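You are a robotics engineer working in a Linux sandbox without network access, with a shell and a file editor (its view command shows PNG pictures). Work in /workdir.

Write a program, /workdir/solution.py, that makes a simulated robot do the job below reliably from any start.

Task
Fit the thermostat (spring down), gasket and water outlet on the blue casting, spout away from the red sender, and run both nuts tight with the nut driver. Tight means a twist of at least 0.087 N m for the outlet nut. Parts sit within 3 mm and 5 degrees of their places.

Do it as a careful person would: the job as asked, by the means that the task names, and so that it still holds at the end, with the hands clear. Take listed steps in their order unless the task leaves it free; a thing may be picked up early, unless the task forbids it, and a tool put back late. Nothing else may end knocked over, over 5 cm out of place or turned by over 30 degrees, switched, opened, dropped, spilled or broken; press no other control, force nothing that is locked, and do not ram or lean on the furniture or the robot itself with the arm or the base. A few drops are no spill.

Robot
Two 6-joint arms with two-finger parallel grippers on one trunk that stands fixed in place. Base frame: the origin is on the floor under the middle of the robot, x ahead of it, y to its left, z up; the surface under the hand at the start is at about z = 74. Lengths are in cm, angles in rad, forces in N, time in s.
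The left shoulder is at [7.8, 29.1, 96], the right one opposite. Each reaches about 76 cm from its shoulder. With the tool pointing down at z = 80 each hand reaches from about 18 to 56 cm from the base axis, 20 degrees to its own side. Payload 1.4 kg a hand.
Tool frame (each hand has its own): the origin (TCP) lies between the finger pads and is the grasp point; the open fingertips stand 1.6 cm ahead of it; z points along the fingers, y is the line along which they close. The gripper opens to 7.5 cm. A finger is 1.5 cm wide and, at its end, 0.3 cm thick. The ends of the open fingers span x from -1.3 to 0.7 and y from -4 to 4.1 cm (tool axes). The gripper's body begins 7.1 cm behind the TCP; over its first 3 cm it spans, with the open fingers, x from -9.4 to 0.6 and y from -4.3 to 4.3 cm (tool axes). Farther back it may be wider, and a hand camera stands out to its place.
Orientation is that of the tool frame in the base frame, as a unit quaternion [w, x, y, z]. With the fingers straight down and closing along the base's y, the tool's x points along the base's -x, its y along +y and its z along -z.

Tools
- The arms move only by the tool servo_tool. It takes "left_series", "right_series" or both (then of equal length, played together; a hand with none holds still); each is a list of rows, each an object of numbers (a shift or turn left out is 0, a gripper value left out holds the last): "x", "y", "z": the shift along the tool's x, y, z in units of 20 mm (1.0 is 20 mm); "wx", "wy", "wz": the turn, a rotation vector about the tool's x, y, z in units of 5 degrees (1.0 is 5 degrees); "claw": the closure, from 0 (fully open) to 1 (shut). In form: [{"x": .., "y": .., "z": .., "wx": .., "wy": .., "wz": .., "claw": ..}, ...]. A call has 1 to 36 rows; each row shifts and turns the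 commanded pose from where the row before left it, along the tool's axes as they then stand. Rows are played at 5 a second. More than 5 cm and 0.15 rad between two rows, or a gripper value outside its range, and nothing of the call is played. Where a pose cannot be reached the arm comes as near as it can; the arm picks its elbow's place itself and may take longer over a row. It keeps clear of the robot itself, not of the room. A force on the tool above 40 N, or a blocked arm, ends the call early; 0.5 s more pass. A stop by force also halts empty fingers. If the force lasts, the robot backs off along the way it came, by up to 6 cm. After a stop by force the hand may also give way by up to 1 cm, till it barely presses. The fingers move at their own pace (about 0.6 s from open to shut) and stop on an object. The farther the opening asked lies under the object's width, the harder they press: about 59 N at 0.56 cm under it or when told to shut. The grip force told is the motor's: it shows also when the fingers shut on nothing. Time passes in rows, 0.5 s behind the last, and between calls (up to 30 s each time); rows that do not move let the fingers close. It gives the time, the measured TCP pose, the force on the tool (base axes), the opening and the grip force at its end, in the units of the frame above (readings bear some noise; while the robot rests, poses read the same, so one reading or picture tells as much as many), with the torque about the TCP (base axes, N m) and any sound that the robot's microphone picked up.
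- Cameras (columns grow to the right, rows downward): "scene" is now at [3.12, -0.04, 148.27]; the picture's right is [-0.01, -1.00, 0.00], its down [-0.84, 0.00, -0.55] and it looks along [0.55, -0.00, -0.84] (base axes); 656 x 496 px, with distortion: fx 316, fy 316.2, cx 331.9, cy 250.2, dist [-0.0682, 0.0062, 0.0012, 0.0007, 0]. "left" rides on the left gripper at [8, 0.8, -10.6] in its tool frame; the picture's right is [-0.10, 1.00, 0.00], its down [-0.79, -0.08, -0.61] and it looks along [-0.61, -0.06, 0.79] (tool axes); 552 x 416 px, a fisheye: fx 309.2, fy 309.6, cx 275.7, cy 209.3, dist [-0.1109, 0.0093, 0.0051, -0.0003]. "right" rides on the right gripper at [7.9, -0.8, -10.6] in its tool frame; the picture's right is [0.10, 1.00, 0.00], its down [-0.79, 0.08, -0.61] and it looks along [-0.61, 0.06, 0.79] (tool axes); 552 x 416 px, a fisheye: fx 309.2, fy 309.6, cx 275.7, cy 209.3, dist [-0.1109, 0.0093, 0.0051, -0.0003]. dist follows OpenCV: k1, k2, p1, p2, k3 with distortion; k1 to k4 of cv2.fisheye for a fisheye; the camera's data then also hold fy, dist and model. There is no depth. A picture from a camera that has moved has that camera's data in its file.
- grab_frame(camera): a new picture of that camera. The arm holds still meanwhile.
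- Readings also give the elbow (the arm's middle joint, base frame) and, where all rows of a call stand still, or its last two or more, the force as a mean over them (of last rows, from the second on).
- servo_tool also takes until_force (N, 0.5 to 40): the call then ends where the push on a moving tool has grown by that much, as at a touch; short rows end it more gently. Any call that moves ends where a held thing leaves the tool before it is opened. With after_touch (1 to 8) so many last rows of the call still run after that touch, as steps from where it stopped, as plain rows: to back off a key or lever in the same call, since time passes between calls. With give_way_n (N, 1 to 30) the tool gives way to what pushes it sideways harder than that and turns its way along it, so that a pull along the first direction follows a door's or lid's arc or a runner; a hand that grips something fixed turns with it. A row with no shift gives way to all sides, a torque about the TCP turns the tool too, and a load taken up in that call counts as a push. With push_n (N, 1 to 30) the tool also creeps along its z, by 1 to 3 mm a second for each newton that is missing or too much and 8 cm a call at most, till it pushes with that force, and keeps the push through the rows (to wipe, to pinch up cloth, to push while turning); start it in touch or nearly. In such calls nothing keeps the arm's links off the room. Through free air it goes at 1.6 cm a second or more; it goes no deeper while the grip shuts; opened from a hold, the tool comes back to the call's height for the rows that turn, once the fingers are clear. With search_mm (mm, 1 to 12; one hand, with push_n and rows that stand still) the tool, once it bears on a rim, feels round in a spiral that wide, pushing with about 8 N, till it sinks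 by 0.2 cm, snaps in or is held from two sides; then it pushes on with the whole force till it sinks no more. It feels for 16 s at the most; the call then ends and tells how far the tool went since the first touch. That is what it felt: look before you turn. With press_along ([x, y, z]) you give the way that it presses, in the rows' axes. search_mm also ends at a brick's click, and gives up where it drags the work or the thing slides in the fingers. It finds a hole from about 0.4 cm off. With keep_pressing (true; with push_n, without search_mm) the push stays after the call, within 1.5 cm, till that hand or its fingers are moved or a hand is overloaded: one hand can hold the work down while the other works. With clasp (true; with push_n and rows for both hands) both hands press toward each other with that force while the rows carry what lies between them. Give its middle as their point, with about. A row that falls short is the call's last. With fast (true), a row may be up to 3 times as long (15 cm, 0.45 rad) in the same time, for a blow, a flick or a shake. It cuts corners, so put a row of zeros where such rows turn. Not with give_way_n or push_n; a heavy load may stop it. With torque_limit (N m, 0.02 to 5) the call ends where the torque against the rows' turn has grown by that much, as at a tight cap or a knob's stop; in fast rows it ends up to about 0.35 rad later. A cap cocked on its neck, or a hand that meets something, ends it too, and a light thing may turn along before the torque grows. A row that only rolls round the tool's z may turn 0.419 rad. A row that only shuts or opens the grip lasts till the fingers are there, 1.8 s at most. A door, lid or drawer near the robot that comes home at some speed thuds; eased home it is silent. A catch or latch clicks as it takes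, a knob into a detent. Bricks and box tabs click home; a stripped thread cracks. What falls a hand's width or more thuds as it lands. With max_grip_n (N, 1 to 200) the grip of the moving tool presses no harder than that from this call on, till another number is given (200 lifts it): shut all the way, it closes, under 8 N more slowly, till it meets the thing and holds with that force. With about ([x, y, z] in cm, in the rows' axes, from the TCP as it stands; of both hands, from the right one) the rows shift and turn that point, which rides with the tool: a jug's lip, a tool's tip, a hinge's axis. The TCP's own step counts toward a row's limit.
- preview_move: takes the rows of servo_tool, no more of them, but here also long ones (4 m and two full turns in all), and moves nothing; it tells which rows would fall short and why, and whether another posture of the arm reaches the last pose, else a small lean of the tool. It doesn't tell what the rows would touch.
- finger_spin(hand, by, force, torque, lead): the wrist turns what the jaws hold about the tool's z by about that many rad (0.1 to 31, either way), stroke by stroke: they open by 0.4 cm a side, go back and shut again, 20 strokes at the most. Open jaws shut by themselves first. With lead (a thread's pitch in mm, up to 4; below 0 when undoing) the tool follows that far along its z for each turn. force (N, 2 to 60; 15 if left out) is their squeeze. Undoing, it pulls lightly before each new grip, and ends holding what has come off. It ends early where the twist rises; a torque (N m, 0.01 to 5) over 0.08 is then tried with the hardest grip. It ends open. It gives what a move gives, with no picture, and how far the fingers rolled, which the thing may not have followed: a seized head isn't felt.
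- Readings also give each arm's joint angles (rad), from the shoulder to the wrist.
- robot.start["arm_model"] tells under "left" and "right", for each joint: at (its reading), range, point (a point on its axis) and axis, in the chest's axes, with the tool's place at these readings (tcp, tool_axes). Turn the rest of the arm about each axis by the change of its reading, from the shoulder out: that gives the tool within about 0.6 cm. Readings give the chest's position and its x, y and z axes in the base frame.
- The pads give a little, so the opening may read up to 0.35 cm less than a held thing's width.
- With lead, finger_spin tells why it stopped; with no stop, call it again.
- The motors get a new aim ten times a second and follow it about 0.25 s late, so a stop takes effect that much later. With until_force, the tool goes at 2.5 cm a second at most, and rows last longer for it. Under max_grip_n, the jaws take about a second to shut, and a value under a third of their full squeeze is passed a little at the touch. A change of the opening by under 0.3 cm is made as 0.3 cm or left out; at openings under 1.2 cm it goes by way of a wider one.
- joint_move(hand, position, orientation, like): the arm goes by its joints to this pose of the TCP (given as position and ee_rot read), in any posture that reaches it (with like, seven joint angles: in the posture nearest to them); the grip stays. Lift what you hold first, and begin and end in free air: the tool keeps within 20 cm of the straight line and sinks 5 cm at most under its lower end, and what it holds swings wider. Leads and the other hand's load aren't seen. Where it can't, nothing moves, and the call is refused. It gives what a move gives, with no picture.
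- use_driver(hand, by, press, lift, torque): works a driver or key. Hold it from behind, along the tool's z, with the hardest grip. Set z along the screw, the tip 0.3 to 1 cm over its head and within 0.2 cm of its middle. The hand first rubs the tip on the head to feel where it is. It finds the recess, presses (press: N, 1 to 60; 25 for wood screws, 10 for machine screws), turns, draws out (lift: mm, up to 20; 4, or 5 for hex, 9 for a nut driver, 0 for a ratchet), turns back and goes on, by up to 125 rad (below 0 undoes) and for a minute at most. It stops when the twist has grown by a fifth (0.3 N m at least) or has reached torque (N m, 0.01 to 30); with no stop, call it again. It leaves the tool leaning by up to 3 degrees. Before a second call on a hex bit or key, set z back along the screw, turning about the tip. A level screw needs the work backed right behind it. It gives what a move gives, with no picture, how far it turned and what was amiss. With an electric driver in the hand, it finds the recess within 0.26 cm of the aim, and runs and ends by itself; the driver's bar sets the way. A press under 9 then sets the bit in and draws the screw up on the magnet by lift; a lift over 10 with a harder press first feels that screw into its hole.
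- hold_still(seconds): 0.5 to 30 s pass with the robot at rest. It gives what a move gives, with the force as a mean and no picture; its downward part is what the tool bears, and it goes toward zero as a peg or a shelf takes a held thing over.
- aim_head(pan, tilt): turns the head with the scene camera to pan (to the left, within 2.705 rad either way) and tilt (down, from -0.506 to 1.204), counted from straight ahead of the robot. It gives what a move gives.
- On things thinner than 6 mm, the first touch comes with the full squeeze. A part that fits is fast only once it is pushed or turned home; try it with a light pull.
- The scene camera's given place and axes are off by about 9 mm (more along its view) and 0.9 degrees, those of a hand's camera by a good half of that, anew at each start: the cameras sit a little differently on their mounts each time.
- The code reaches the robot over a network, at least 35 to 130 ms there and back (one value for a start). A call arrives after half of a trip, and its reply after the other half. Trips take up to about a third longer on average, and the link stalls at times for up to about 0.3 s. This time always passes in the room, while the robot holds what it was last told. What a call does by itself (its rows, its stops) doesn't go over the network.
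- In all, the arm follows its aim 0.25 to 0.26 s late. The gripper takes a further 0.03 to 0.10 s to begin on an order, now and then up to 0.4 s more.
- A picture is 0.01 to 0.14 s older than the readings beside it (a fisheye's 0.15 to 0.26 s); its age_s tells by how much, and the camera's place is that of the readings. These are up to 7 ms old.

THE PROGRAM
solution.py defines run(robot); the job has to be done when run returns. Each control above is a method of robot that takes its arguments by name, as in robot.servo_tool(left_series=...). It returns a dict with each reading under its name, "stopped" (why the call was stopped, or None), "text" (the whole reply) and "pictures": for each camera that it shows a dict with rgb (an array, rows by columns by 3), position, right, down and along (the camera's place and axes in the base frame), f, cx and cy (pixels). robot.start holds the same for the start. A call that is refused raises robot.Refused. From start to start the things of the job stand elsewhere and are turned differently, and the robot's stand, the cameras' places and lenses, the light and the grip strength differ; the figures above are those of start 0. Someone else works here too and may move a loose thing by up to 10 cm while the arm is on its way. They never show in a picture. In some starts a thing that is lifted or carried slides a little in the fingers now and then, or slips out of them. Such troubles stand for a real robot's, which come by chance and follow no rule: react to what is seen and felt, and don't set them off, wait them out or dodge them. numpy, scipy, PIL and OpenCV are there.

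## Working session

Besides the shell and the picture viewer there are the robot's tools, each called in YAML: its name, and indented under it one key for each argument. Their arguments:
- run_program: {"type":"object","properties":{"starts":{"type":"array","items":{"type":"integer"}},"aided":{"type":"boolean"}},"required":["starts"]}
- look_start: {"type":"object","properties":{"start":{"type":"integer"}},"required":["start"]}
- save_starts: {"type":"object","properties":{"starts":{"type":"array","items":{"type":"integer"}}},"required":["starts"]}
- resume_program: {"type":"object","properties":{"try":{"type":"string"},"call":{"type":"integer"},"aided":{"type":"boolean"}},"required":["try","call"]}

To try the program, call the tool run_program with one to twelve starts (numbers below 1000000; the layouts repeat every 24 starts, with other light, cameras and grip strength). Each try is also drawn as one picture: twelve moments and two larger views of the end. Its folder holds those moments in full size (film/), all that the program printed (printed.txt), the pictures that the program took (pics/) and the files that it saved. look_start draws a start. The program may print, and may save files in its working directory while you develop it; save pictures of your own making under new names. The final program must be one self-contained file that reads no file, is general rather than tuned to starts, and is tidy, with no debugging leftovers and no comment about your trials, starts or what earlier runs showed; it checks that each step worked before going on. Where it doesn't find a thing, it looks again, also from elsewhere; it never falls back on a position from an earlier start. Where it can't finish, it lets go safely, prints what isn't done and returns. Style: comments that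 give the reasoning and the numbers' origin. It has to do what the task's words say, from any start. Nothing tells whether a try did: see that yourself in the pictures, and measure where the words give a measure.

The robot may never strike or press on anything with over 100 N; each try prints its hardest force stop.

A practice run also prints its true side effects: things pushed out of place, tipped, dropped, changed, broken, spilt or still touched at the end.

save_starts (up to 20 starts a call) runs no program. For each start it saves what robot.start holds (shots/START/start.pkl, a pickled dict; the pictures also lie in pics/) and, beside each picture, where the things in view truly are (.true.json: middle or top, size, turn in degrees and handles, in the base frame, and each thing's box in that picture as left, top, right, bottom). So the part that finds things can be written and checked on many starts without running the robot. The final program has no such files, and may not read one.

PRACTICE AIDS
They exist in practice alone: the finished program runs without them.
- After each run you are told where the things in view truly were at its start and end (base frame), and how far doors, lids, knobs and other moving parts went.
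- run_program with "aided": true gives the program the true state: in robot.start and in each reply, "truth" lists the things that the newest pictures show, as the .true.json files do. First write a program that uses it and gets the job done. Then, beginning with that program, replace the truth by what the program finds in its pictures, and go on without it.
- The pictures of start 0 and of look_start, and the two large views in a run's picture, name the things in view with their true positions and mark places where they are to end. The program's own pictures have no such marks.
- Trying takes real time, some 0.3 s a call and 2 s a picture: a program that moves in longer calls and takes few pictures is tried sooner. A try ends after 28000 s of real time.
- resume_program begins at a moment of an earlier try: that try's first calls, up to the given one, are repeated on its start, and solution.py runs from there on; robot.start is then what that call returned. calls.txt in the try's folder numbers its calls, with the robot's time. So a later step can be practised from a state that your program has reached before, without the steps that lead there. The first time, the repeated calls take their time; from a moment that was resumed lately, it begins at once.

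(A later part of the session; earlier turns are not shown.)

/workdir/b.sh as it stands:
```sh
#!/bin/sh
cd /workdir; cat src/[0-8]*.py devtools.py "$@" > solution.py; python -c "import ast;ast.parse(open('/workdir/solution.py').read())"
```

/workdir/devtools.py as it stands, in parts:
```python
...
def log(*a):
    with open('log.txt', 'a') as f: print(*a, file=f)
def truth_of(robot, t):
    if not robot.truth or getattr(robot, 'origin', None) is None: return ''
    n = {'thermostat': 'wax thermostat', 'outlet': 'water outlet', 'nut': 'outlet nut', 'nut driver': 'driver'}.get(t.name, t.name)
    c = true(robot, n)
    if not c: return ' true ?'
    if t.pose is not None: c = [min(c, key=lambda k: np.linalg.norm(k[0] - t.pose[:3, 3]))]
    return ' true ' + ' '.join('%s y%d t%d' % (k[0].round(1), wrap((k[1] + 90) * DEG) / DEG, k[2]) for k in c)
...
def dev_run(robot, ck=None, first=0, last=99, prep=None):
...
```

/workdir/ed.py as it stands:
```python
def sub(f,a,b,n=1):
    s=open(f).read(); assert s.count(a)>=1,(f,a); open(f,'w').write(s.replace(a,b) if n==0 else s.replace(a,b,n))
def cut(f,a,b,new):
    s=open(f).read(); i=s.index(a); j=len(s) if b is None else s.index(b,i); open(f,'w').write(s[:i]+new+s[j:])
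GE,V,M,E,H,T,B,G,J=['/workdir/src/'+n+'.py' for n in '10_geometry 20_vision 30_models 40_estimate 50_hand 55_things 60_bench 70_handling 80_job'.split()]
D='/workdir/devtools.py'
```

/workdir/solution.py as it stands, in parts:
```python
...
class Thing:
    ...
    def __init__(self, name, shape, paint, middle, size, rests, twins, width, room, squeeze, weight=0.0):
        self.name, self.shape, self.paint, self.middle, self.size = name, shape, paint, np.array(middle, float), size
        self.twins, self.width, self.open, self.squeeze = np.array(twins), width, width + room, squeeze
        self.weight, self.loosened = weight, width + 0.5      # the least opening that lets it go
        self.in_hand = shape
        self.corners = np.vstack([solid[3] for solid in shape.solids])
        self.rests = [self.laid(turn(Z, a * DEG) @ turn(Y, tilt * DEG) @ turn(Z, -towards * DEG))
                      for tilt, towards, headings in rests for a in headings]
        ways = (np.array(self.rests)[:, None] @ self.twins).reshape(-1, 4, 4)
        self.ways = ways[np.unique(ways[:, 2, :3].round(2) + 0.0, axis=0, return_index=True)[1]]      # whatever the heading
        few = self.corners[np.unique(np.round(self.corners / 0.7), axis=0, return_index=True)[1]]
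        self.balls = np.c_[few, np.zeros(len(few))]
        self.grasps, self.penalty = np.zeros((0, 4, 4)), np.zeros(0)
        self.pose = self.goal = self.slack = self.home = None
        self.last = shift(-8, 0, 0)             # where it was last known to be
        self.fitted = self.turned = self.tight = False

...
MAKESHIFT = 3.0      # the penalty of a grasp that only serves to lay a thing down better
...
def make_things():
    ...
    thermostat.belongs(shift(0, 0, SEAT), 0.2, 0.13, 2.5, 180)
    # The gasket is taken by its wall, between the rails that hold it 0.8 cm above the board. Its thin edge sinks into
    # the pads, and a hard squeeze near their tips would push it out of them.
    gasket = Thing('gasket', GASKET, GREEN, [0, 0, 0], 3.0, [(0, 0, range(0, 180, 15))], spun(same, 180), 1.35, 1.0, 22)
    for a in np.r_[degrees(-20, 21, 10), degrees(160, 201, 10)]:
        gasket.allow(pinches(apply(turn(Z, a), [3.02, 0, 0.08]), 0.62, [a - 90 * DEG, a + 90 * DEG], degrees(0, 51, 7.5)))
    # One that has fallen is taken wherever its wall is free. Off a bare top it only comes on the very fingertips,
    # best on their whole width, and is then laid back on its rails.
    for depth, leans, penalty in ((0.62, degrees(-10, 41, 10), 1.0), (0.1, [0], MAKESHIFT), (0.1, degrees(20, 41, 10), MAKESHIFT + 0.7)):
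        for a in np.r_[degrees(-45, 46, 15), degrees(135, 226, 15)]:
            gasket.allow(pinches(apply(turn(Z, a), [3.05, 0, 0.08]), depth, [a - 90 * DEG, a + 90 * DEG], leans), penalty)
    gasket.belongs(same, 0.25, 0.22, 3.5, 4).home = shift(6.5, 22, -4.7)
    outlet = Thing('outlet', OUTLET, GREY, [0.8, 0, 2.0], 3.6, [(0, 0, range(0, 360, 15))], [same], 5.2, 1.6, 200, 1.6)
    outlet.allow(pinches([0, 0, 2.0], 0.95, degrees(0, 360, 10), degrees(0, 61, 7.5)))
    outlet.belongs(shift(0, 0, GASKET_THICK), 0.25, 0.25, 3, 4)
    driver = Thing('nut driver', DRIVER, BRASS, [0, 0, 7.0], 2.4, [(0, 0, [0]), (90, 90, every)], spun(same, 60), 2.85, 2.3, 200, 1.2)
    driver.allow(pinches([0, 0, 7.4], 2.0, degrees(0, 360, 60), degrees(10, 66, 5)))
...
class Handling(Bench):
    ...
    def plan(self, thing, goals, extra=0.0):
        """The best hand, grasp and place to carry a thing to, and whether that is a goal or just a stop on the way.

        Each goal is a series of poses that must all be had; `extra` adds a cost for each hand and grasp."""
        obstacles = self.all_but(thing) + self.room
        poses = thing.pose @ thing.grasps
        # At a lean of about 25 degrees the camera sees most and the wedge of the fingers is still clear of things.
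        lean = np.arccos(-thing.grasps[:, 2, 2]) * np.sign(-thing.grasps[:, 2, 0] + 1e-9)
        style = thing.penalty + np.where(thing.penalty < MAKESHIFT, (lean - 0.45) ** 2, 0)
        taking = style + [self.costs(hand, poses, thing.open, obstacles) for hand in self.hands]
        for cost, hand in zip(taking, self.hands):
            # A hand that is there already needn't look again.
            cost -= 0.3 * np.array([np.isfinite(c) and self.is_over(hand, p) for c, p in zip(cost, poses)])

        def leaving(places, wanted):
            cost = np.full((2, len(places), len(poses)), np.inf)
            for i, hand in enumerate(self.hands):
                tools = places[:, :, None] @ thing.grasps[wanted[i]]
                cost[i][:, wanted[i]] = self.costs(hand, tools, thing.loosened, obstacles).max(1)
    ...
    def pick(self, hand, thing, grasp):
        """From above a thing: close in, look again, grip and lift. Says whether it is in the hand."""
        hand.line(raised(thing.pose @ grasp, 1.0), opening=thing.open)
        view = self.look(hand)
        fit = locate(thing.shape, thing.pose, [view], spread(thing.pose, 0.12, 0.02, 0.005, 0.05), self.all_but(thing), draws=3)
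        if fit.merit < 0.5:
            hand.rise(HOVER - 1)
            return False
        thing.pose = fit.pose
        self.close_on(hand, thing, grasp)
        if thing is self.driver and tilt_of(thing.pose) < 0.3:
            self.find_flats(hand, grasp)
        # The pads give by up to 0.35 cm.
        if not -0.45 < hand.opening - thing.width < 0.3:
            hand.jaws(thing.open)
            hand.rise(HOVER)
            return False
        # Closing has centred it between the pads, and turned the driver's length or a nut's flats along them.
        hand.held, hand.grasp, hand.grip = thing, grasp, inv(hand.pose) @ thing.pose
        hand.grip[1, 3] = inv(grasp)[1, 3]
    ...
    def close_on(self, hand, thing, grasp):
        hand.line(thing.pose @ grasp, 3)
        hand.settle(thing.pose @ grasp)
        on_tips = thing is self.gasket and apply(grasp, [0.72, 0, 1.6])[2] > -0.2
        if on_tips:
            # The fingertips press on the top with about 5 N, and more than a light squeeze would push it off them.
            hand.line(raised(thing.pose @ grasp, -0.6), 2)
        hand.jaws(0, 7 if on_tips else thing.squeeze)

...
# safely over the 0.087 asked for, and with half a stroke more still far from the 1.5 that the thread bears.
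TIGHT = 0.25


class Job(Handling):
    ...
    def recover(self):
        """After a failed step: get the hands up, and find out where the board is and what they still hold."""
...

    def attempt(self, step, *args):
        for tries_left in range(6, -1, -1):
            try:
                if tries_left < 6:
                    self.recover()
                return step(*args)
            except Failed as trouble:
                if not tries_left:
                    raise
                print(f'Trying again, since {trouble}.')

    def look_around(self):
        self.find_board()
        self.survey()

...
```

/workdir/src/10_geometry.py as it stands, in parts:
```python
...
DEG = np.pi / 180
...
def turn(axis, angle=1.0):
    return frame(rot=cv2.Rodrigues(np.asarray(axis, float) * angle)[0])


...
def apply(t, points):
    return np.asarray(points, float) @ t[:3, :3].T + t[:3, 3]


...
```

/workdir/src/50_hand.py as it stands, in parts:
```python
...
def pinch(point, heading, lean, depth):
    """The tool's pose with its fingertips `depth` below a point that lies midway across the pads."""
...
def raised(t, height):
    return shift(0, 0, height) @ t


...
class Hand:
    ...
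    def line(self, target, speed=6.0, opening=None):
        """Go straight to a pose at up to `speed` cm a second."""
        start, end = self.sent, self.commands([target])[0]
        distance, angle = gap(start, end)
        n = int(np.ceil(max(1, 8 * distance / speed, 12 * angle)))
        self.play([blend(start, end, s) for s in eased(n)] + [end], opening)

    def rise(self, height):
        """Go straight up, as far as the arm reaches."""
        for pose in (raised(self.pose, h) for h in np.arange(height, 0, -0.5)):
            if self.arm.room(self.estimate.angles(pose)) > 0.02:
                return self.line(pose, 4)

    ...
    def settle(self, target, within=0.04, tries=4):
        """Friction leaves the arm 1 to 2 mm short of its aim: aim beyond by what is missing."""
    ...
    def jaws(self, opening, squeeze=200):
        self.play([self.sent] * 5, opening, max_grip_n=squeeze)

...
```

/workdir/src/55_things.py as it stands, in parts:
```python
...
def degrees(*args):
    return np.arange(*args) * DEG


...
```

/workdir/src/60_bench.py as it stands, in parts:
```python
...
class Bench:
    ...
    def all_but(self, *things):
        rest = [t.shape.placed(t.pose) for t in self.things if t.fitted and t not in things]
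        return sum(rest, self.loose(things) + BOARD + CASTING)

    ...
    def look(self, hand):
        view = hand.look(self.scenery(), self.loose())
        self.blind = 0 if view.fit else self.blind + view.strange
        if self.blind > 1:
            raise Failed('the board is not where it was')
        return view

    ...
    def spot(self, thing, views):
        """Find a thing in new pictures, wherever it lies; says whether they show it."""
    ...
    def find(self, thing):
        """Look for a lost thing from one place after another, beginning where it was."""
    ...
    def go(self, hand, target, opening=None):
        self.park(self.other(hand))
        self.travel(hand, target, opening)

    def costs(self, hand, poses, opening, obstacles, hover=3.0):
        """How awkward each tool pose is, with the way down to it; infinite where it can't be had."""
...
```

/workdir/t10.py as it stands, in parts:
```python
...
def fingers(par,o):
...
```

```bash
cd /workdir && for d in runs/050*; do echo "### $d"; sed -n '/== flat/,$p' $d/log.txt | grep "FAIL\|closed\|check\|spot gasket None\|plan\|FIND" | uniq -w 30 -s 5 | cut -c1-170 | head -30; done
```

```text
### runs/050_start24
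[68]  FIND gasket
[72]  plan gasket left pen 3.7 lean 30 q [ -6.  59. -25. -56. -15. -39.] -> [  2.  56. -20. -59. -12. -32.] STOP [ 6.5  22.   -4.75] y45 t0.0
  closed gasket 1.11
[95]  plan gasket left pen 0.0 lean 30 q [  3.  56. -20. -58. -14. -39.] -> [-19.  48. -19. -42. -22. -62.] goal
  closed gasket 1.24
[122]  check gasket [-0.08  0.09  0.07] y-0 t0.4 m 0.94  true [-0.1  0.   0.1] y0 t0
real 320 cpu 60 {'cpu_costs': 1, 'cpu_travel': 1, 'cpu_look': 24, 'cpu_spot': 14, 'cpu_plan': 2, 'cpu_close_on': 0, 'cpu_lift': 0, 'cpu_pick': 8, 'cpu_rub': 0, 'cpu_find'
### runs/050_start30
[70]  FIND gasket
[74]  plan gasket left pen 3.7 lean 40 q [-20.  57. -15. -80.   1.   1.] -> [  1.  51.  -9. -51. -40. -72.] STOP [ 6.5  22.   -4.75] y0 t0.0
  closed gasket 1.16
[98]  plan gasket left pen 0.0 lean 30 q [ -2.  54. -17. -41. -30. -77.] -> [-30.  45. -12. -51. -23. -46.] goal
[100]  plan gasket left pen 0.0 lean 23 q [ -5.  53. -16. -44. -21. -63.] -> [-33.  49. -20. -44. -14. -35.] goal
  closed gasket 1.29
[124]  check gasket [-0.04 -0.01  0.04] y0 t0.5 m 0.94  true [ 0.  -0.1  0.1] y0 t0
real 301 cpu 56 {'cpu_costs': 2, 'cpu_travel': 1, 'cpu_look': 22, 'cpu_spot': 14, 'cpu_plan': 3, 'cpu_close_on': 0, 'cpu_lift': 0, 'cpu_pick': 9, 'cpu_rub': 0, 'cpu_find'
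### runs/050_start4
[68]  FIND gasket
[72]  plan gasket left pen 3.7 lean 31 q [ -9.  64. -33. -60. -12. -19.] -> [  1.  54. -16. -69.  -2.  -2.] STOP [ 6.5  22.   -4.75] y45 t0.0
  FAIL the gasket can't be reached as it lies
[83]  FIND gasket
[87]  plan gasket left pen 3.7 lean 40 q [ -9.  75. -53. -58. -23. -29.] -> [  4.  47.   1. -86.  15.  20.] STOP [ 6.5  22.   -4.75] y90 t0.0
  FAIL the gasket can't be reached as it lies
[93]  FIND gasket
[97]  plan gasket left pen 3.7 lean 41 q [ -9.  75. -52. -58. -23. -30.] -> [  4.  47.   1. -86.  15.  20.] STOP [ 6.5  22.   -4.75] y90 t0.0
  FAIL the gasket can't be reached as it lies
[103]  FIND gasket
[107]  plan gasket left pen 3.7 lean 41 q [ -9.  75. -52. -58. -23. -30.] -> [  4.  47.   1. -86.  15.  20.] STOP [ 6.5  22.   -4.75] y90 t0.0
  FAIL the gasket can't be reached as it lies
[112]  FIND gasket
[116]  plan gasket left pen 3.7 lean 40 q [ -9.  75. -53. -58. -23. -29.] -> [  4.  47.   1. -86.  15.  20.] STOP [ 6.5  22.   -4.75] y90 t0.0
  FAIL the gasket can't be reached as it lies
[121]  FIND gasket
[125]  plan gasket left pen 3.7 lean 41 q [ -9.  75. -52. -58. -23. -29.] -> [  4.  47.   1. -86.  15.  20.] STOP [ 6.5  22.   -4.75] y90 t0.0
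  FAIL the gasket can't be reached as it lies
[131]  FIND gasket
  FAIL the gasket can't be reached as it lies
    hand, grasp, place, final = self.plan(thing, goals, extra)
  File "solution.py", line 1467, in plan
real 321 cpu 66 {'cpu_costs': 5, 'cpu_travel': 2, 'cpu_look': 26, 'cpu_spot': 24, 'cpu_plan': 3, 'cpu_close_on': 0, 'cpu_lift': 0, 'cpu_pick': 4, 'cpu_rub': 0, 'cpu_find'
### runs/050_start43
[65]  FIND gasket
[69]  plan gasket left pen 3.7 lean 31 q [-15.  59. -23. -64.  -6. -10.] -> [ -7.  52. -12. -63.  18.  34.] STOP [ 6.5  22.   -4.75] y165 t0.0
  closed gasket 1.25
[90]  plan gasket left pen 0.0 lean 22 q [  2.  55. -20. -35. -22. -85.] -> [-28.  42.  -9. -49. -14. -39.] goal
  closed gasket 1.28
[117]  check gasket [ 0.02 -0.03  0.07] y180 t0.2 m 0.97  true [0.1 0.  0.1] y0 t0
real 291 cpu 53 {'cpu_costs': 2, 'cpu_travel': 1, 'cpu_look': 22, 'cpu_spot': 14, 'cpu_plan': 3, 'cpu_close_on': 0, 'cpu_lift': 0, 'cpu_pick': 8, 'cpu_rub': 0, 'cpu_find'
### runs/050_start62
[66]  FIND gasket
[70]  plan gasket left pen 3.7 lean 31 q [-21.  54. -13. -71.   3.   7.] -> [ -8.  44.   3. -75. -12. -19.] STOP [ 6.5  22.   -4.75] y15 t0.0
  closed gasket 1.18
  FAIL the left arm was stopped: stopped in row 4 (left hand): the held thing left the tool; the commanded pose is now the measured one
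[89]  FIND gasket
[93]  plan gasket left pen 3.7 lean 31 q [-22.  55. -16. -67.  11.  21.] -> [ -8.  44.   3. -75. -12. -19.] STOP [ 6.5  22.   -4.75] y15 t0.0
  closed gasket 1.18
  FAIL the left arm was stopped: stopped in row 6 (left hand): the held thing left the tool; the commanded pose is now the measured one
[110]  FIND gasket
[114]  plan gasket left pen 3.7 lean 31 q [-22.  57. -21. -63.  15.  29.] -> [ -8.  44.   3. -75. -12. -19.] STOP [ 6.5  22.   -4.75] y15 t0.0
  closed gasket 1.18
  FAIL the left arm was stopped: stopped in row 6 (left hand): the held thing left the tool; the commanded pose is now the measured one
[131]  FIND gasket
[135]  plan gasket left pen 3.7 lean 31 q [-13.  53. -12. -71.  -8. -12.] -> [-12.  54. -18. -38.  29.  87.] STOP [ 6.5  22.   -4.75] y165 t0.0
  closed gasket 1.26
  FAIL the left arm was stopped: stopped in row 7 (left hand): the held thing left the tool; the commanded pose is now the measured one
[154]  FIND gasket
[158]  plan gasket left pen 3.7 lean 31 q [-11.  52.  -9. -70. -14. -24.] -> [ -7.  44.   2. -71.  17.  34.] STOP [ 6.5  22.   -4.75] y165 t0.0
  FAIL the left arm was stopped: stopped in row 5 (left hand): the held thing left the tool; the commanded pose is now the measured one
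[174]  plan gasket left pen 3.7 lean 30 q [-10.  52.  -9. -70. -14. -24.] -> [ -7.  44.   2. -71.  17.  33.] STOP [ 6.5  22.   -4.75] y165 t0.0
  closed gasket 1.2
  FAIL the left arm was stopped: stopped in row 6 (left hand): the held thing left the tool; the commanded pose is now the measured one
[191]  FIND gasket
[195]  plan gasket left pen 3.7 lean 30 q [-10.  56. -19. -60. -21. -39.] -> [ -7.  44.   2. -71.  17.  34.] STOP [ 6.5  22.   -4.75] y165 t0.0
  closed gasket 1.18
  FAIL the left arm was stopped: stopped in row 5 (left hand): the held thing left the tool; the commanded pose is now the measured one
real 453 cpu 78 {'cpu_costs': 9, 'cpu_travel': 1, 'cpu_look': 30, 'cpu_spot': 22, 'cpu_plan': 9, 'cpu_close_on': 0, 'cpu_lift': 0, 'cpu_pick': 10, 'cpu_rub': 0, 'cpu_find
### runs/050_start65
[68]  FIND gasket
[72]  plan gasket left pen 3.7 lean 40 q [-14.  54. -11. -82. -18. -20.] -> [ -3.  58. -24. -52. -37. -63.] STOP [ 6.5  22.   -4.75] y-15 t0.0
  closed gasket 1.22
[96]  plan gasket left pen 0.0 lean 23 q [-11.  52. -15. -46. -21. -70.] -> [-39.  51. -26. -48. -11. -25.] goal
  closed gasket 1.25
[123]  check gasket [-0.07  0.01  0.09] y-0 t0.8 m 0.96  true [ 0.  -0.1  0.1] y0 t0
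real 329 cpu 59 {'cpu_costs': 2, 'cpu_travel': 1, 'cpu_look': 23, 'cpu_spot': 16, 'cpu_plan': 2, 'cpu_close_on': 0, 'cpu_lift': 0, 'cpu_pick': 8, 'cpu_rub': 0, 'cpu_find'
```

```bash
cd /workdir && cat > xe.py <<'E'
def run(robot):
    def prep(job):
        g = job.gasket; hand = job.hands[0]
        job.find(g)
        for lean, depth, squeeze in [(30, 0.6, 7), (30, 0.6, 7), (30, 1.0, 7), (30, 1.0, 7), (45, 0.6, 7), (45, 1.0, 7), (55, 0.6, 7), (30, 0.6, 5), (30, 1.0, 5), (15, 1.0, 7), (0, 0.6, 7), (55, 1.0, 7)]:
            gs = np.array([pinch(apply(turn(Z, a), [3.05, 0, 0.0]), a + s * 90 * DEG, lean * DEG, 0) for a in np.r_[degrees(-45, 46, 15), degrees(135, 226, 15)] for s in (-1, 1)])
            c = job.costs(hand, g.pose @ gs, g.open, job.all_but(g) + job.room)
            if np.isinf(c.min()): log('no', lean); continue
            gr = gs[c.argmin()]; T = g.pose @ gr
            job.go(hand, raised(T, 2.5), g.open)
            job.spot(g, [job.look(hand)]); T = g.pose @ gr
            try:
                hand.line(raised(T, 0.0), 3); hand.settle(raised(T, 0.0))
                hand.line(raised(T, -depth), 2); f = hand.force; off = (hand.pose - T)[:3, 3]
                hand.jaws(0, squeeze)
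                log('TRY', lean, depth, squeeze, 'a', round(np.arctan2(*gr[1::-1, 3]) / DEG), '  opening', hand.opening, hand.reply['left_grip_force'], f, off)
                hand.rise(3)
                job.look(hand)
                log('  lifted', hand.opening, hand.reply['left_grip_force'], truth_of(job.robot, g))
                hand.line(raised(T, 0.3), 2)
            except Failed: pass
            hand.jaws(g.open); hand.rise(3)
            if not job.spot(g, [job.look(hand)]): job.find(g)
    dev_run(robot, '/workdir/runs/050_start62/ck_flat.pkl', first=1, last=1, prep=prep)
E
./b.sh xe.py
```

```text
(no output)
```

resume_program:
  try: "050_start62"
  call: 66
  aided: true

```text
start 62: the program ran to its end; ended at 372 s after 149 calls; force stops 0; side effects: none; picture: runs/051_start62/film.png
truly, at the start (base frame, cm): brass wax thermostat middle [36.5, 19.9, 75.8], turned -121.0 degrees; outlet gasket middle [56.0, 24.0, 76.4], turned -90.0 degrees; water outlet middle [62.3, -13.1, 79.2], turned 164.0 degrees; outlet nut middle [37.7, 5.5, 74.4], turned 88.0 degrees; outlet nut middle [41.8, -23.9, 75.9], turned 62.0 degrees; stubby nut driver middle [46.0, -27.0, 80.4], turned -90.0 degrees; water jacket casting middle [48.7, 3.0, 79.0], turned -90.0 degrees; thermostat parts board middle [54.5, 2.0, 76.2], turned -90.0 degrees
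truly, at the end (base frame, cm): brass wax thermostat middle [49.5, 2.0, 80.1], turned -138.0 degrees; outlet gasket middle [58.3, 13.6, 75.6], turned -46.0 degrees; water outlet middle [62.3, -13.1, 79.2], turned 164.0 degrees; outlet nut middle [37.7, 5.5, 74.4], turned 88.0 degrees; outlet nut middle [41.8, -23.9, 75.9], turned 62.0 degrees; thermostat parts board middle [54.5, 2.0, 76.2], turned -90.0 degrees; water jacket casting middle [48.7, 3.0, 79.0], turned -90.0 degrees; thermostat leaflet middle [81.0, 2.0, 87.3], turned -90.0 degrees; stubby nut driver middle [46.0, -27.0, 80.4], turned -90.0 degrees
DONE
```

```bash
cd /workdir && grep -v "TEXT\|spot\|STOPPED\|jump" runs/051_start62/log.txt | cut -c1-90
```

```text
[66]  FIND gasket
TRY 30 0.6 7 a 48   opening 1.22 6.5 [0.7 0.  7.2] [ 0.13 -0.03 -0.23]
  lifted 1.22 6.7  true [ 8.5 11.7 -2.9] y35 t0
TRY 30 0.6 7 a 33   opening 1.13 17.1 [-0.7 -0.7  6.4] [ 0.05  0.07 -0.21]
  FAIL the left arm was stopped: stopped in row 6 (left hand): the held thing left the too
TRY 30 1.0 7 a -138   opening 1.18 5.5 [-2.6  1.2  9.9] [ 0.02 -0.09 -0.29]
  FAIL the left arm was stopped: stopped in row 6 (left hand): the held thing left the too
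TRY 30 1.0 7 a 33   opening 1.24 5.0 [-9.2  1.9 10.5] [-0.07  0.05 -0.37]
  lifted 1.24 5.5  true [ 8.9 11.5 -3. ] y45 t0
TRY 45 0.6 7 a -162   opening 1.15 6.5 [-6.7  2.4  6.6] [ 0.24 -0.03 -0.23]
  FAIL the left arm was stopped: stopped in row 5 (left hand): the held thing left the too
TRY 45 1.0 7 a -147   opening 1.2 4.4 [-4.1  1.2  4.3] [ 0.48 -0.16 -0.27]
  lifted 1.13 16.3  true [ 9.2 11.6 -2.8] y50 t1
no 55
TRY 30 0.6 5 a 18   opening 1.18 2.8 [-0.6  0.2  5.5] [ 0.05 -0.03 -0.29]
  FAIL the left arm was stopped: stopped in row 6 (left hand): the held thing left the too
TRY 30 1.0 5 a -153   opening 1.18 5.8 [ 1.1 -0.1  9.3] [ 0.05  0.   -0.34]
  lifted 1.18 5.1  true [ 8.5 11.6 -2.8] y53 t0
  FAIL the left arm was stopped: stopped in row 4 (left hand): the held thing left the too
TRY 0 0.6 7 a 135   opening 1.32 7.6 [ 6.5 -1.4  5.6] [ 0.03 -0.05 -0.15]
  lifted 1.32 7.7  true [ 8.6 11.6 -2.9] y44 t0
no 55
```

```bash
cd /workdir && python3 - <<'E'
from ed import *
sub(T,"(0.1, degrees(20, 41, 10), MAKESHIFT + 0.7)):","(0.1, degrees(30, 61, 10), MAKESHIFT + 0.7)):")
sub(G,"""with about 5 N, and more than a light squeeze would push it off them.
            hand.line(raised(thing.pose @ grasp, -0.6), 2)""","""with about 8 N, and more than a light squeeze would push it off them.
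            hand.line(raised(thing.pose @ grasp, -0.9), 2)""")
sub(T,"""        self.pose = self.goal = self.slack = self.home = None
""","""        self.used = []                          # the grasps tried so far
        self.pose = self.goal = self.slack = self.home = None
""")
sub(G,"""        taking = style + [self.costs(hand, poses, thing.open, obstacles) for hand in self.hands]
""","""        # What has failed once tends to fail again, so another grasp gets the next turn.
        worn = sum(0.3 * (abs(thing.grasps - g).max((1, 2)) < 0.01) for g in thing.used)
        taking = style + worn + [self.costs(hand, poses, thing.open, obstacles) for hand in self.hands]
""")
sub(G,"""        thing.pose = fit.pose
        self.close_on(hand, thing, grasp)
""","""        thing.pose = fit.pose
        thing.used.append(grasp)
        self.close_on(hand, thing, grasp)
""")
cut(J,"    def attempt(","    def look_around","""    def attempt(self, step):
        for tries in range(1, TRIES + 1):
            try:
                if tries > 1:
                    self.recover()
                return step()
            except Failed as trouble:
                if tries == TRIES:
                    raise
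                print(f'Trying again, since {trouble}.')

""")
sub(J,"""TIGHT = 0.25
""","""TIGHT = 0.25
TRIES = 10         # for each step
""")
E
cat > src/00_head.py <<'E'
"""Fit the thermostat, gasket and water outlet on the casting, and tighten both nuts with the nut driver.

The arms are soft and their readings miss the true hand by degrees, so everything is steered by the hand cameras. Each
picture is matched against the outlines of the board and casting, which tells where the hand truly is, and against the
outline of the part, which tells where that lies or how it sits in the fingers. The last millimetres are found by feel.
Every step ends with a look or a reading that shows whether it worked, and is done again if it did not.
"""
E
cat b.sh; cat src/*.py > solution.py; python3 -m pyflakes solution.py 2>&1 | head; awk 'length>140' solution.py | wc -l; wc solution.py
```

```text
#!/bin/sh
cd /workdir; cat src/[0-8]*.py devtools.py "$@" > solution.py; python -c "import ast;ast.parse(open('/workdir/solution.py').read())"
python3.13: No module named pyflakes
0
  1998  13596 105067 solution.py
```

run_program:
  starts: [100,101,102,103,104,105,106,107,108,109,110,111]

```text
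start 100: the program ran to its end; ended at 1260 s after 429 calls; force stops 0; side effects: none; picture: runs/052_start100/film.png
truly, at the start (base frame, cm): brass wax thermostat middle [40.5, 35.3, 75.9], turned 43.0 degrees; outlet gasket middle [61.0, 34.0, 76.4], turned -90.0 degrees; water outlet middle [56.5, -6.5, 79.2], turned -19.0 degrees; outlet nut middle [43.5, 25.6, 74.5], turned 90.0 degrees; water jacket casting middle [53.7, 13.0, 79.0], turned -90.0 degrees; stubby nut driver middle [51.0, -17.0, 80.4], turned -90.0 degrees; thermostat parts board middle [59.5, 12.0, 76.2], turned -90.0 degrees
truly, at the end (base frame, cm): outlet gasket middle [54.5, 12.0, 81.1], turned -91.0 degrees; water outlet middle [55.9, 12.0, 84.9], turned -90.0 degrees; outlet nut middle [54.5, 7.4, 82.3], turned -14.0 degrees; outlet nut middle [54.6, 16.6, 82.3], turned 56.0 degrees; stubby nut driver middle [51.0, -17.0, 80.4], turned -77.0 degrees
The thermostat, gasket and outlet are fitted, both nuts are tight, and the nut driver is in its holder.

start 101: the program ran to its end; ended at 1137 s after 400 calls; force stops 0; side effects: none; picture: runs/052_start101/film.png
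truly, at the start (base frame, cm): brass wax thermostat middle [37.2, 9.3, 75.8], turned 2.0 degrees; outlet gasket middle [56.0, 29.0, 76.4], turned -90.0 degrees; water outlet middle [63.4, 7.9, 79.2], turned 174.0 degrees; outlet nut middle [40.0, 18.3, 75.9], turned -30.0 degrees; outlet nut middle [39.8, -1.1, 75.9], turned 134.0 degrees; stubby nut driver middle [46.0, -22.0, 80.4], turned -90.0 degrees; water jacket casting middle [48.7, 8.0, 79.0], turned -90.0 degrees; thermostat parts board middle [54.5, 7.0, 76.2], turned -90.0 degrees
truly, at the end (base frame, cm): outlet gasket middle [49.5, 6.9, 81.1], turned -90.0 degrees; water outlet middle [50.8, 6.9, 84.9], turned -90.0 degrees; outlet nut middle [49.5, 2.4, 82.3], turned -111.0 degrees; stubby nut driver middle [46.1, -22.0, 80.4], turned 163.0 degrees
The thermostat, gasket and outlet are fitted, both nuts are tight, and the nut driver is in its holder.

start 102: the program ran to its end; ended at 1213 s after 461 calls; force stops 0; side effects: none; picture: runs/052_start102/film.png
truly, at the start (base frame, cm): brass wax thermostat middle [44.2, 27.1, 77.3], turned 158.0 degrees; outlet gasket middle [56.0, 24.0, 76.4], turned -90.0 degrees; water outlet middle [60.3, -18.6, 79.2], turned -134.0 degrees; outlet nut middle [41.9, -22.1, 75.9], turned -3.0 degrees; outlet nut middle [40.0, 6.3, 75.9], turned 93.0 degrees; stubby nut driver middle [46.0, -27.0, 80.4], turned -90.0 degrees; water jacket casting middle [48.7, 3.0, 79.0], turned -90.0 degrees; thermostat parts board middle [54.5, 2.0, 76.2], turned -90.0 degrees
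truly, at the end (base frame, cm): outlet gasket middle [49.5, 2.0, 81.1], turned -90.0 degrees; water outlet middle [50.8, 2.1, 84.9], turned -90.0 degrees; outlet nut middle [49.5, -2.6, 82.3], turned 19.0 degrees; outlet nut middle [49.5, 6.6, 82.3], turned 47.0 degrees; stubby nut driver middle [46.0, -27.0, 80.4], turned -145.0 degrees
Trying again, since the left arm was stopped: stopped in row 10 (left hand): the held thing left the tool; the commanded pose is now the measured one.
Trying again, since the gasket has slid in the fingers.
Trying again, since the gasket is not in its place.
The thermostat, gasket and outlet are fitted, both nuts are tight, and the nut driver is in its holder.

start 103: the program ran to its end; ended at 1093 s after 400 calls; force stops 0; side effects: none; picture: runs/052_start103/film.png
truly, at the start (base frame, cm): brass wax thermostat middle [45.9, 21.0, 77.3], turned -142.0 degrees; outlet gasket middle [56.0, 14.0, 76.4], turned -90.0 degrees; water outlet middle [60.8, -28.5, 79.2], turned -46.0 degrees; outlet nut middle [36.6, -1.5, 74.4], turned 73.0 degrees; outlet nut middle [39.8, -18.2, 75.9], turned 36.0 degrees; stubby nut driver middle [46.0, -37.0, 80.4], turned -90.0 degrees; water jacket casting middle [48.6, -7.0, 79.0], turned -90.0 degrees; thermostat parts board middle [54.5, -8.0, 76.2], turned -90.0 degrees
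truly, at the end (base frame, cm): brass wax thermostat middle [49.5, -8.0, 80.1], turned -173.0 degrees; outlet gasket middle [49.4, -8.0, 81.1], turned -90.0 degrees; water outlet middle [50.8, -8.0, 84.9], turned -90.0 degrees; outlet nut middle [49.5, -12.6, 82.3], turned 27.0 degrees; outlet nut middle [49.5, -3.4, 82.3], turned 37.0 degrees; stubby nut driver middle [46.0, -37.0, 80.4], turned -98.0 degrees
The thermostat, gasket and outlet are fitted, both nuts are tight, and the nut driver is in its holder.

start 104: the program ran to its end; ended at 1164 s after 416 calls; force stops 0; side effects: none; picture: runs/052_start104/film.png
truly, at the start (base frame, cm): brass wax thermostat middle [36.3, 25.8, 75.8], turned -45.0 degrees; outlet gasket middle [56.0, 29.0, 76.4], turned -90.0 degrees; water outlet middle [60.5, -11.4, 79.2], turned 87.0 degrees; outlet nut middle [42.3, -16.6, 75.9], turned -29.0 degrees; outlet nut middle [35.6, 15.7, 74.4], turned 137.0 degrees; water jacket casting middle [48.7, 8.0, 79.0], turned -90.0 degrees; stubby nut driver middle [46.0, -22.0, 80.4], turned -90.0 degrees; thermostat parts board middle [54.5, 7.0, 76.2], turned -90.0 degrees
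truly, at the end (base frame, cm): outlet gasket middle [49.6, 7.0, 81.1], turned -90.0 degrees; water outlet middle [50.9, 7.0, 84.9], turned -90.0 degrees; outlet nut middle [49.5, 11.6, 82.3], turned -31.0 degrees; outlet nut middle [49.5, 2.4, 82.3], turned 71.0 degrees; stubby nut driver middle [46.0, -22.0, 80.4], turned 161.0 degrees
Trying again, since the nut driver has slid in the fingers.
The thermostat, gasket and outlet are fitted, both nuts are tight, and the nut driver is in its holder.

start 105: the program ran to its end; ended at 458 s after 228 calls; force stops 0; side effects: th outlet is still touched; picture: runs/052_start105/film.png
truly, at the start (base frame, cm): brass wax thermostat middle [38.1, 8.2, 75.8], turned -93.0 degrees; outlet gasket middle [56.0, 24.0, 76.4], turned -90.0 degrees; water outlet middle [57.7, -15.4, 79.2], turned 66.0 degrees; outlet nut middle [39.0, -16.4, 74.5], turned 95.0 degrees; outlet nut middle [35.6, -11.1, 74.4], turned -144.0 degrees; stubby nut driver middle [46.0, -27.0, 80.4], turned -90.0 degrees; water jacket casting middle [48.7, 3.0, 79.0], turned -90.0 degrees; thermostat parts board middle [54.5, 2.0, 76.2], turned -90.0 degrees
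truly, at the end (base frame, cm): brass wax thermostat middle [49.6, 2.0, 80.1], turned -115.0 degrees; outlet gasket middle [49.6, 1.9, 81.1], turned -90.0 degrees; water outlet middle [28.9, 1.1, 77.8], turned 144.0 degrees; outlet nut middle [39.0, -16.4, 74.5], turned 95.0 degrees; outlet nut middle [35.6, -11.1, 74.4], turned -144.0 degrees; water jacket casting middle [48.7, 3.0, 79.0], turned -90.0 degrees; thermostat parts board middle [54.5, 2.0, 76.2], turned -90.0 degrees; stubby nut driver middle [46.0, -27.0, 80.4], turned -90.0 degrees
Trying again, since the left arm was stopped: stopped in row 10 (left hand): the held thing left the tool; the commanded pose is now the measured one.
Trying again, since the right arm was stopped: stopped in row 8 (right hand): the held thing left the tool; the commanded pose is now the measured one.
Trying again, since the right arm was stopped: stopped in row 8 (right hand): the held thing left the tool; the commanded pose is now the measured one.
Trying again, since the right arm was stopped: stopped in row 7 (right hand): the held thing left the tool; the commanded pose is now the measured one.
Trying again, since the outlet can't be made out in the hand.
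Trying again, since the outlet can't be made out in the hand.
Trying again, since the outlet can't be made out in the hand.
Trying again, since the outlet can't be made out in the hand.
Trying again, since the outlet can't be made out in the hand.
Trying again, since the outlet can't be made out in the hand.
Stopping, since the outlet can't be made out in the hand. Not done: fitting the outlet, starting the left nut, starting the right nut, tightening the left nut, tightening the right nut, putting the nut driver back.
Trying again, since the outlet can't be made out in the hand.
Trying again, since the outlet can't be made out in the hand.
Trying again, since the outlet can't be made out in the hand.
Trying again, since the outlet can't be made out in the hand.
Trying again, since the outlet can't be made out in the hand.
Trying again, since the outlet can't be made out in the hand.
Trying again, since the outlet can't be made out in the hand.
Trying again, since the outlet can't be made out in the hand.
Trying again, since the outlet can't be made out in the hand.
The hands are not both clear, since the outlet can't be made out in the hand.

start 106: the program ran to its end; ended at 1220 s after 427 calls; force stops 0; side effects: none; picture: runs/052_start106/film.png
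truly, at the start (base frame, cm): brass wax thermostat middle [45.0, 31.4, 77.3], turned 119.0 degrees; outlet gasket middle [56.0, 29.0, 76.4], turned -90.0 degrees; water outlet middle [58.2, -11.4, 79.2], turned -118.0 degrees; outlet nut middle [35.8, -9.9, 74.4], turned -171.0 degrees; outlet nut middle [41.2, -5.0, 75.9], turned -2.0 degrees; stubby nut driver middle [46.0, -22.0, 80.4], turned -90.0 degrees; water jacket casting middle [48.7, 8.0, 79.0], turned -90.0 degrees; thermostat parts board middle [54.5, 7.0, 76.2], turned -90.0 degrees
truly, at the end (base frame, cm): outlet gasket middle [49.5, 7.1, 81.1], turned -91.0 degrees; water outlet middle [50.8, 7.1, 84.9], turned -91.0 degrees; outlet nut middle [49.6, 11.6, 82.3], turned -160.0 degrees; outlet nut middle [49.5, 2.4, 82.3], turned 37.0 degrees; stubby nut driver middle [45.9, -22.0, 80.4], turned -138.0 degrees
Trying again, since the left arm was stopped: stopped in row 8 (left hand): the held thing left the tool; the commanded pose is now the measured one.
Trying again, since the nut driver has slid in the fingers.
Trying again, since the nut driver has slid in the fingers.
The thermostat, gasket and outlet are fitted, both nuts are tight, and the nut driver is in its holder.

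start 107: the program ran to its end; ended at 1372 s after 492 calls; force stops 0; side effects: none; picture: runs/052_start107/film.png
truly, at the start (base frame, cm): brass wax thermostat middle [38.1, -18.9, 75.8], turned -176.0 degrees; outlet gasket middle [56.0, 14.0, 76.4], turned -90.0 degrees; water outlet middle [51.0, -26.7, 79.2], turned 153.0 degrees; outlet nut middle [40.4, -35.9, 75.9], turned -81.0 degrees; outlet nut middle [40.7, -28.6, 75.9], turned -26.0 degrees; stubby nut driver middle [46.0, -37.0, 80.4], turned -90.0 degrees; water jacket casting middle [48.6, -7.0, 79.0], turned -90.0 degrees; thermostat parts board middle [54.5, -8.0, 76.2], turned -90.0 degrees
truly, at the end (base frame, cm): brass wax thermostat middle [49.6, -8.0, 80.1], turned -159.0 degrees; outlet gasket middle [49.5, -7.9, 81.1], turned -90.0 degrees; water outlet middle [50.8, -7.9, 84.9], turned -90.0 degrees; outlet nut middle [49.5, -12.6, 82.3], turned -34.0 degrees; outlet nut middle [49.5, -3.4, 82.3], turned -24.0 degrees; stubby nut driver middle [46.1, -37.0, 80.4], turned -97.0 degrees
Trying again, since the right arm was stopped: stopped in row 15 (right hand): the held thing left the tool; the commanded pose is now the measured one.
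The thermostat, gasket and outlet are fitted, both nuts are tight, and the nut driver is in its holder.

start 108: the program ran to its end; ended at 1402 s after 523 calls; force stops 0; side effects: none; picture: runs/052_start108/film.png
truly, at the start (base frame, cm): brass wax thermostat middle [35.2, 6.4, 75.8], turned -57.0 degrees; outlet gasket middle [56.0, 24.0, 76.4], turned -90.0 degrees; water outlet middle [54.7, -16.5, 79.2], turned 143.0 degrees; outlet nut middle [37.7, -6.9, 74.4], turned 80.0 degrees; outlet nut middle [37.0, -21.2, 74.4], turned -21.0 degrees; stubby nut driver middle [46.0, -27.0, 80.4], turned -90.0 degrees; water jacket casting middle [48.7, 3.0, 79.0], turned -90.0 degrees; thermostat parts board middle [54.5, 2.0, 76.2], turned -90.0 degrees
truly, at the end (base frame, cm): outlet gasket middle [49.5, 2.0, 81.1], turned -90.0 degrees; water outlet middle [50.8, 2.1, 84.9], turned -91.0 degrees; outlet nut middle [49.6, 6.6, 82.3], turned 19.0 degrees; outlet nut middle [49.5, -2.6, 82.3], turned -52.0 degrees; stubby nut driver middle [46.0, -27.0, 80.4], turned 93.0 degrees
Trying again, since the left arm was stopped: stopped in row 9 (left hand): the held thing left the tool; the commanded pose is now the measured one.
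Trying again, since the right arm was stopped: stopped in row 4 (right hand): the held thing left the tool; the commanded pose is now the measured one.
The thermostat, gasket and outlet are fitted, both nuts are tight, and the nut driver is in its holder.

start 109: the program ran to its end; ended at 728 s after 317 calls; force stops 0; side effects: none; picture: runs/052_start109/film.png
truly, at the start (base frame, cm): brass wax thermostat middle [37.0, 17.2, 75.8], turned 142.0 degrees; outlet gasket middle [56.0, 24.0, 76.4], turned -90.0 degrees; water outlet middle [56.4, -18.0, 79.2], turned -90.0 degrees; outlet nut middle [35.7, -16.5, 74.4], turned -121.0 degrees; outlet nut middle [37.5, -6.1, 74.4], turned -31.0 degrees; stubby nut driver middle [46.0, -27.0, 80.4], turned -90.0 degrees; water jacket casting middle [48.7, 3.0, 79.0], turned -90.0 degrees; thermostat parts board middle [54.5, 2.0, 76.2], turned -90.0 degrees
truly, at the end (base frame, cm): brass wax thermostat middle [49.6, 2.0, 80.1], turned 123.0 degrees; outlet gasket middle [49.6, 1.9, 81.1], turned -90.0 degrees; water outlet middle [52.5, -15.6, 79.3], turned -87.0 degrees; outlet nut middle [35.7, -16.5, 74.4], turned -121.0 degrees; outlet nut middle [37.5, -6.1, 74.4], turned -31.0 degrees; stubby nut driver middle [46.0, -27.0, 80.4], turned -90.0 degrees
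Trying again, since the left arm was stopped: stopped in row 11 (left hand): the held thing left the tool; the commanded pose is now the measured one.
Trying again, since the left arm was stopped: stopped in row 9 (left hand): the held thing left the tool; the commanded pose is now the measured one.
Trying again, since the outlet can't be reached as it lies.
Trying again, since the outlet can't be reached as it lies.
Trying again, since the outlet can't be reached as it lies.
Trying again, since the outlet can't be reached as it lies.
Trying again, since the outlet can't be reached as it lies.
Trying again, since the outlet can't be reached as it lies.
Trying again, since the outlet can't be reached as it lies.
Trying again, since the outlet can't be reached as it lies.
Trying again, since the outlet can't be reached as it lies.
Stopping, since the outlet can't be reached as it lies. Not done: fitting the outlet, starting the left nut, starting the right nut, tightening the left nut, tightening the right nut, putting the nut driver back.

start 110: the program ran to its end; ended at 1277 s after 443 calls; force stops 0; side effects: none; picture: runs/052_start110/film.png
truly, at the start (base frame, cm): brass wax thermostat middle [36.5, 19.9, 75.8], turned -121.0 degrees; outlet gasket middle [56.0, 24.0, 76.4], turned -90.0 degrees; water outlet middle [62.3, -13.1, 79.2], turned 164.0 degrees; outlet nut middle [37.7, 5.5, 74.4], turned 88.0 degrees; outlet nut middle [41.8, -23.9, 75.9], turned 62.0 degrees; water jacket casting middle [48.7, 3.0, 79.0], turned -90.0 degrees; stubby nut driver middle [46.0, -27.0, 80.4], turned -90.0 degrees; thermostat parts board middle [54.5, 2.0, 76.2], turned -90.0 degrees
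truly, at the end (base frame, cm): outlet gasket middle [49.5, 2.0, 81.1], turned -91.0 degrees; water outlet middle [50.7, 2.0, 84.9], turned -90.0 degrees; outlet nut middle [49.5, 6.6, 82.3], turned 18.0 degrees; outlet nut middle [49.5, -2.6, 82.3], turned 19.0 degrees; stubby nut driver middle [45.9, -27.0, 80.4], turned 163.0 degrees
The thermostat, gasket and outlet are fitted, both nuts are tight, and the nut driver is in its holder.

start 111: the program ran to its end; ended at 1371 s after 484 calls; force stops 0; side effects: none; picture: runs/052_start111/film.png
truly, at the start (base frame, cm): brass wax thermostat middle [43.3, 31.3, 77.3], turned -140.0 degrees; outlet gasket middle [56.0, 29.0, 76.4], turned -90.0 degrees; water outlet middle [61.0, -10.5, 79.2], turned 116.0 degrees; outlet nut middle [37.7, -17.9, 74.4], turned -141.0 degrees; outlet nut middle [47.6, -16.7, 75.9], turned -54.0 degrees; stubby nut driver middle [46.0, -22.0, 80.4], turned -90.0 degrees
truly, at the end (base frame, cm): outlet gasket middle [49.5, 7.0, 81.1], turned -90.0 degrees; water outlet middle [50.8, 7.0, 84.9], turned -90.0 degrees; outlet nut middle [49.6, 11.6, 82.3], turned -141.0 degrees; outlet nut middle [49.5, 2.4, 82.3], turned -23.0 degrees; stubby nut driver middle [46.0, -22.1, 80.4], turned -78.0 degrees
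Trying again, since the socket does not go over the nut.
The thermostat, gasket and outlet are fitted, both nuts are tight, and the nut driver is in its holder.
```

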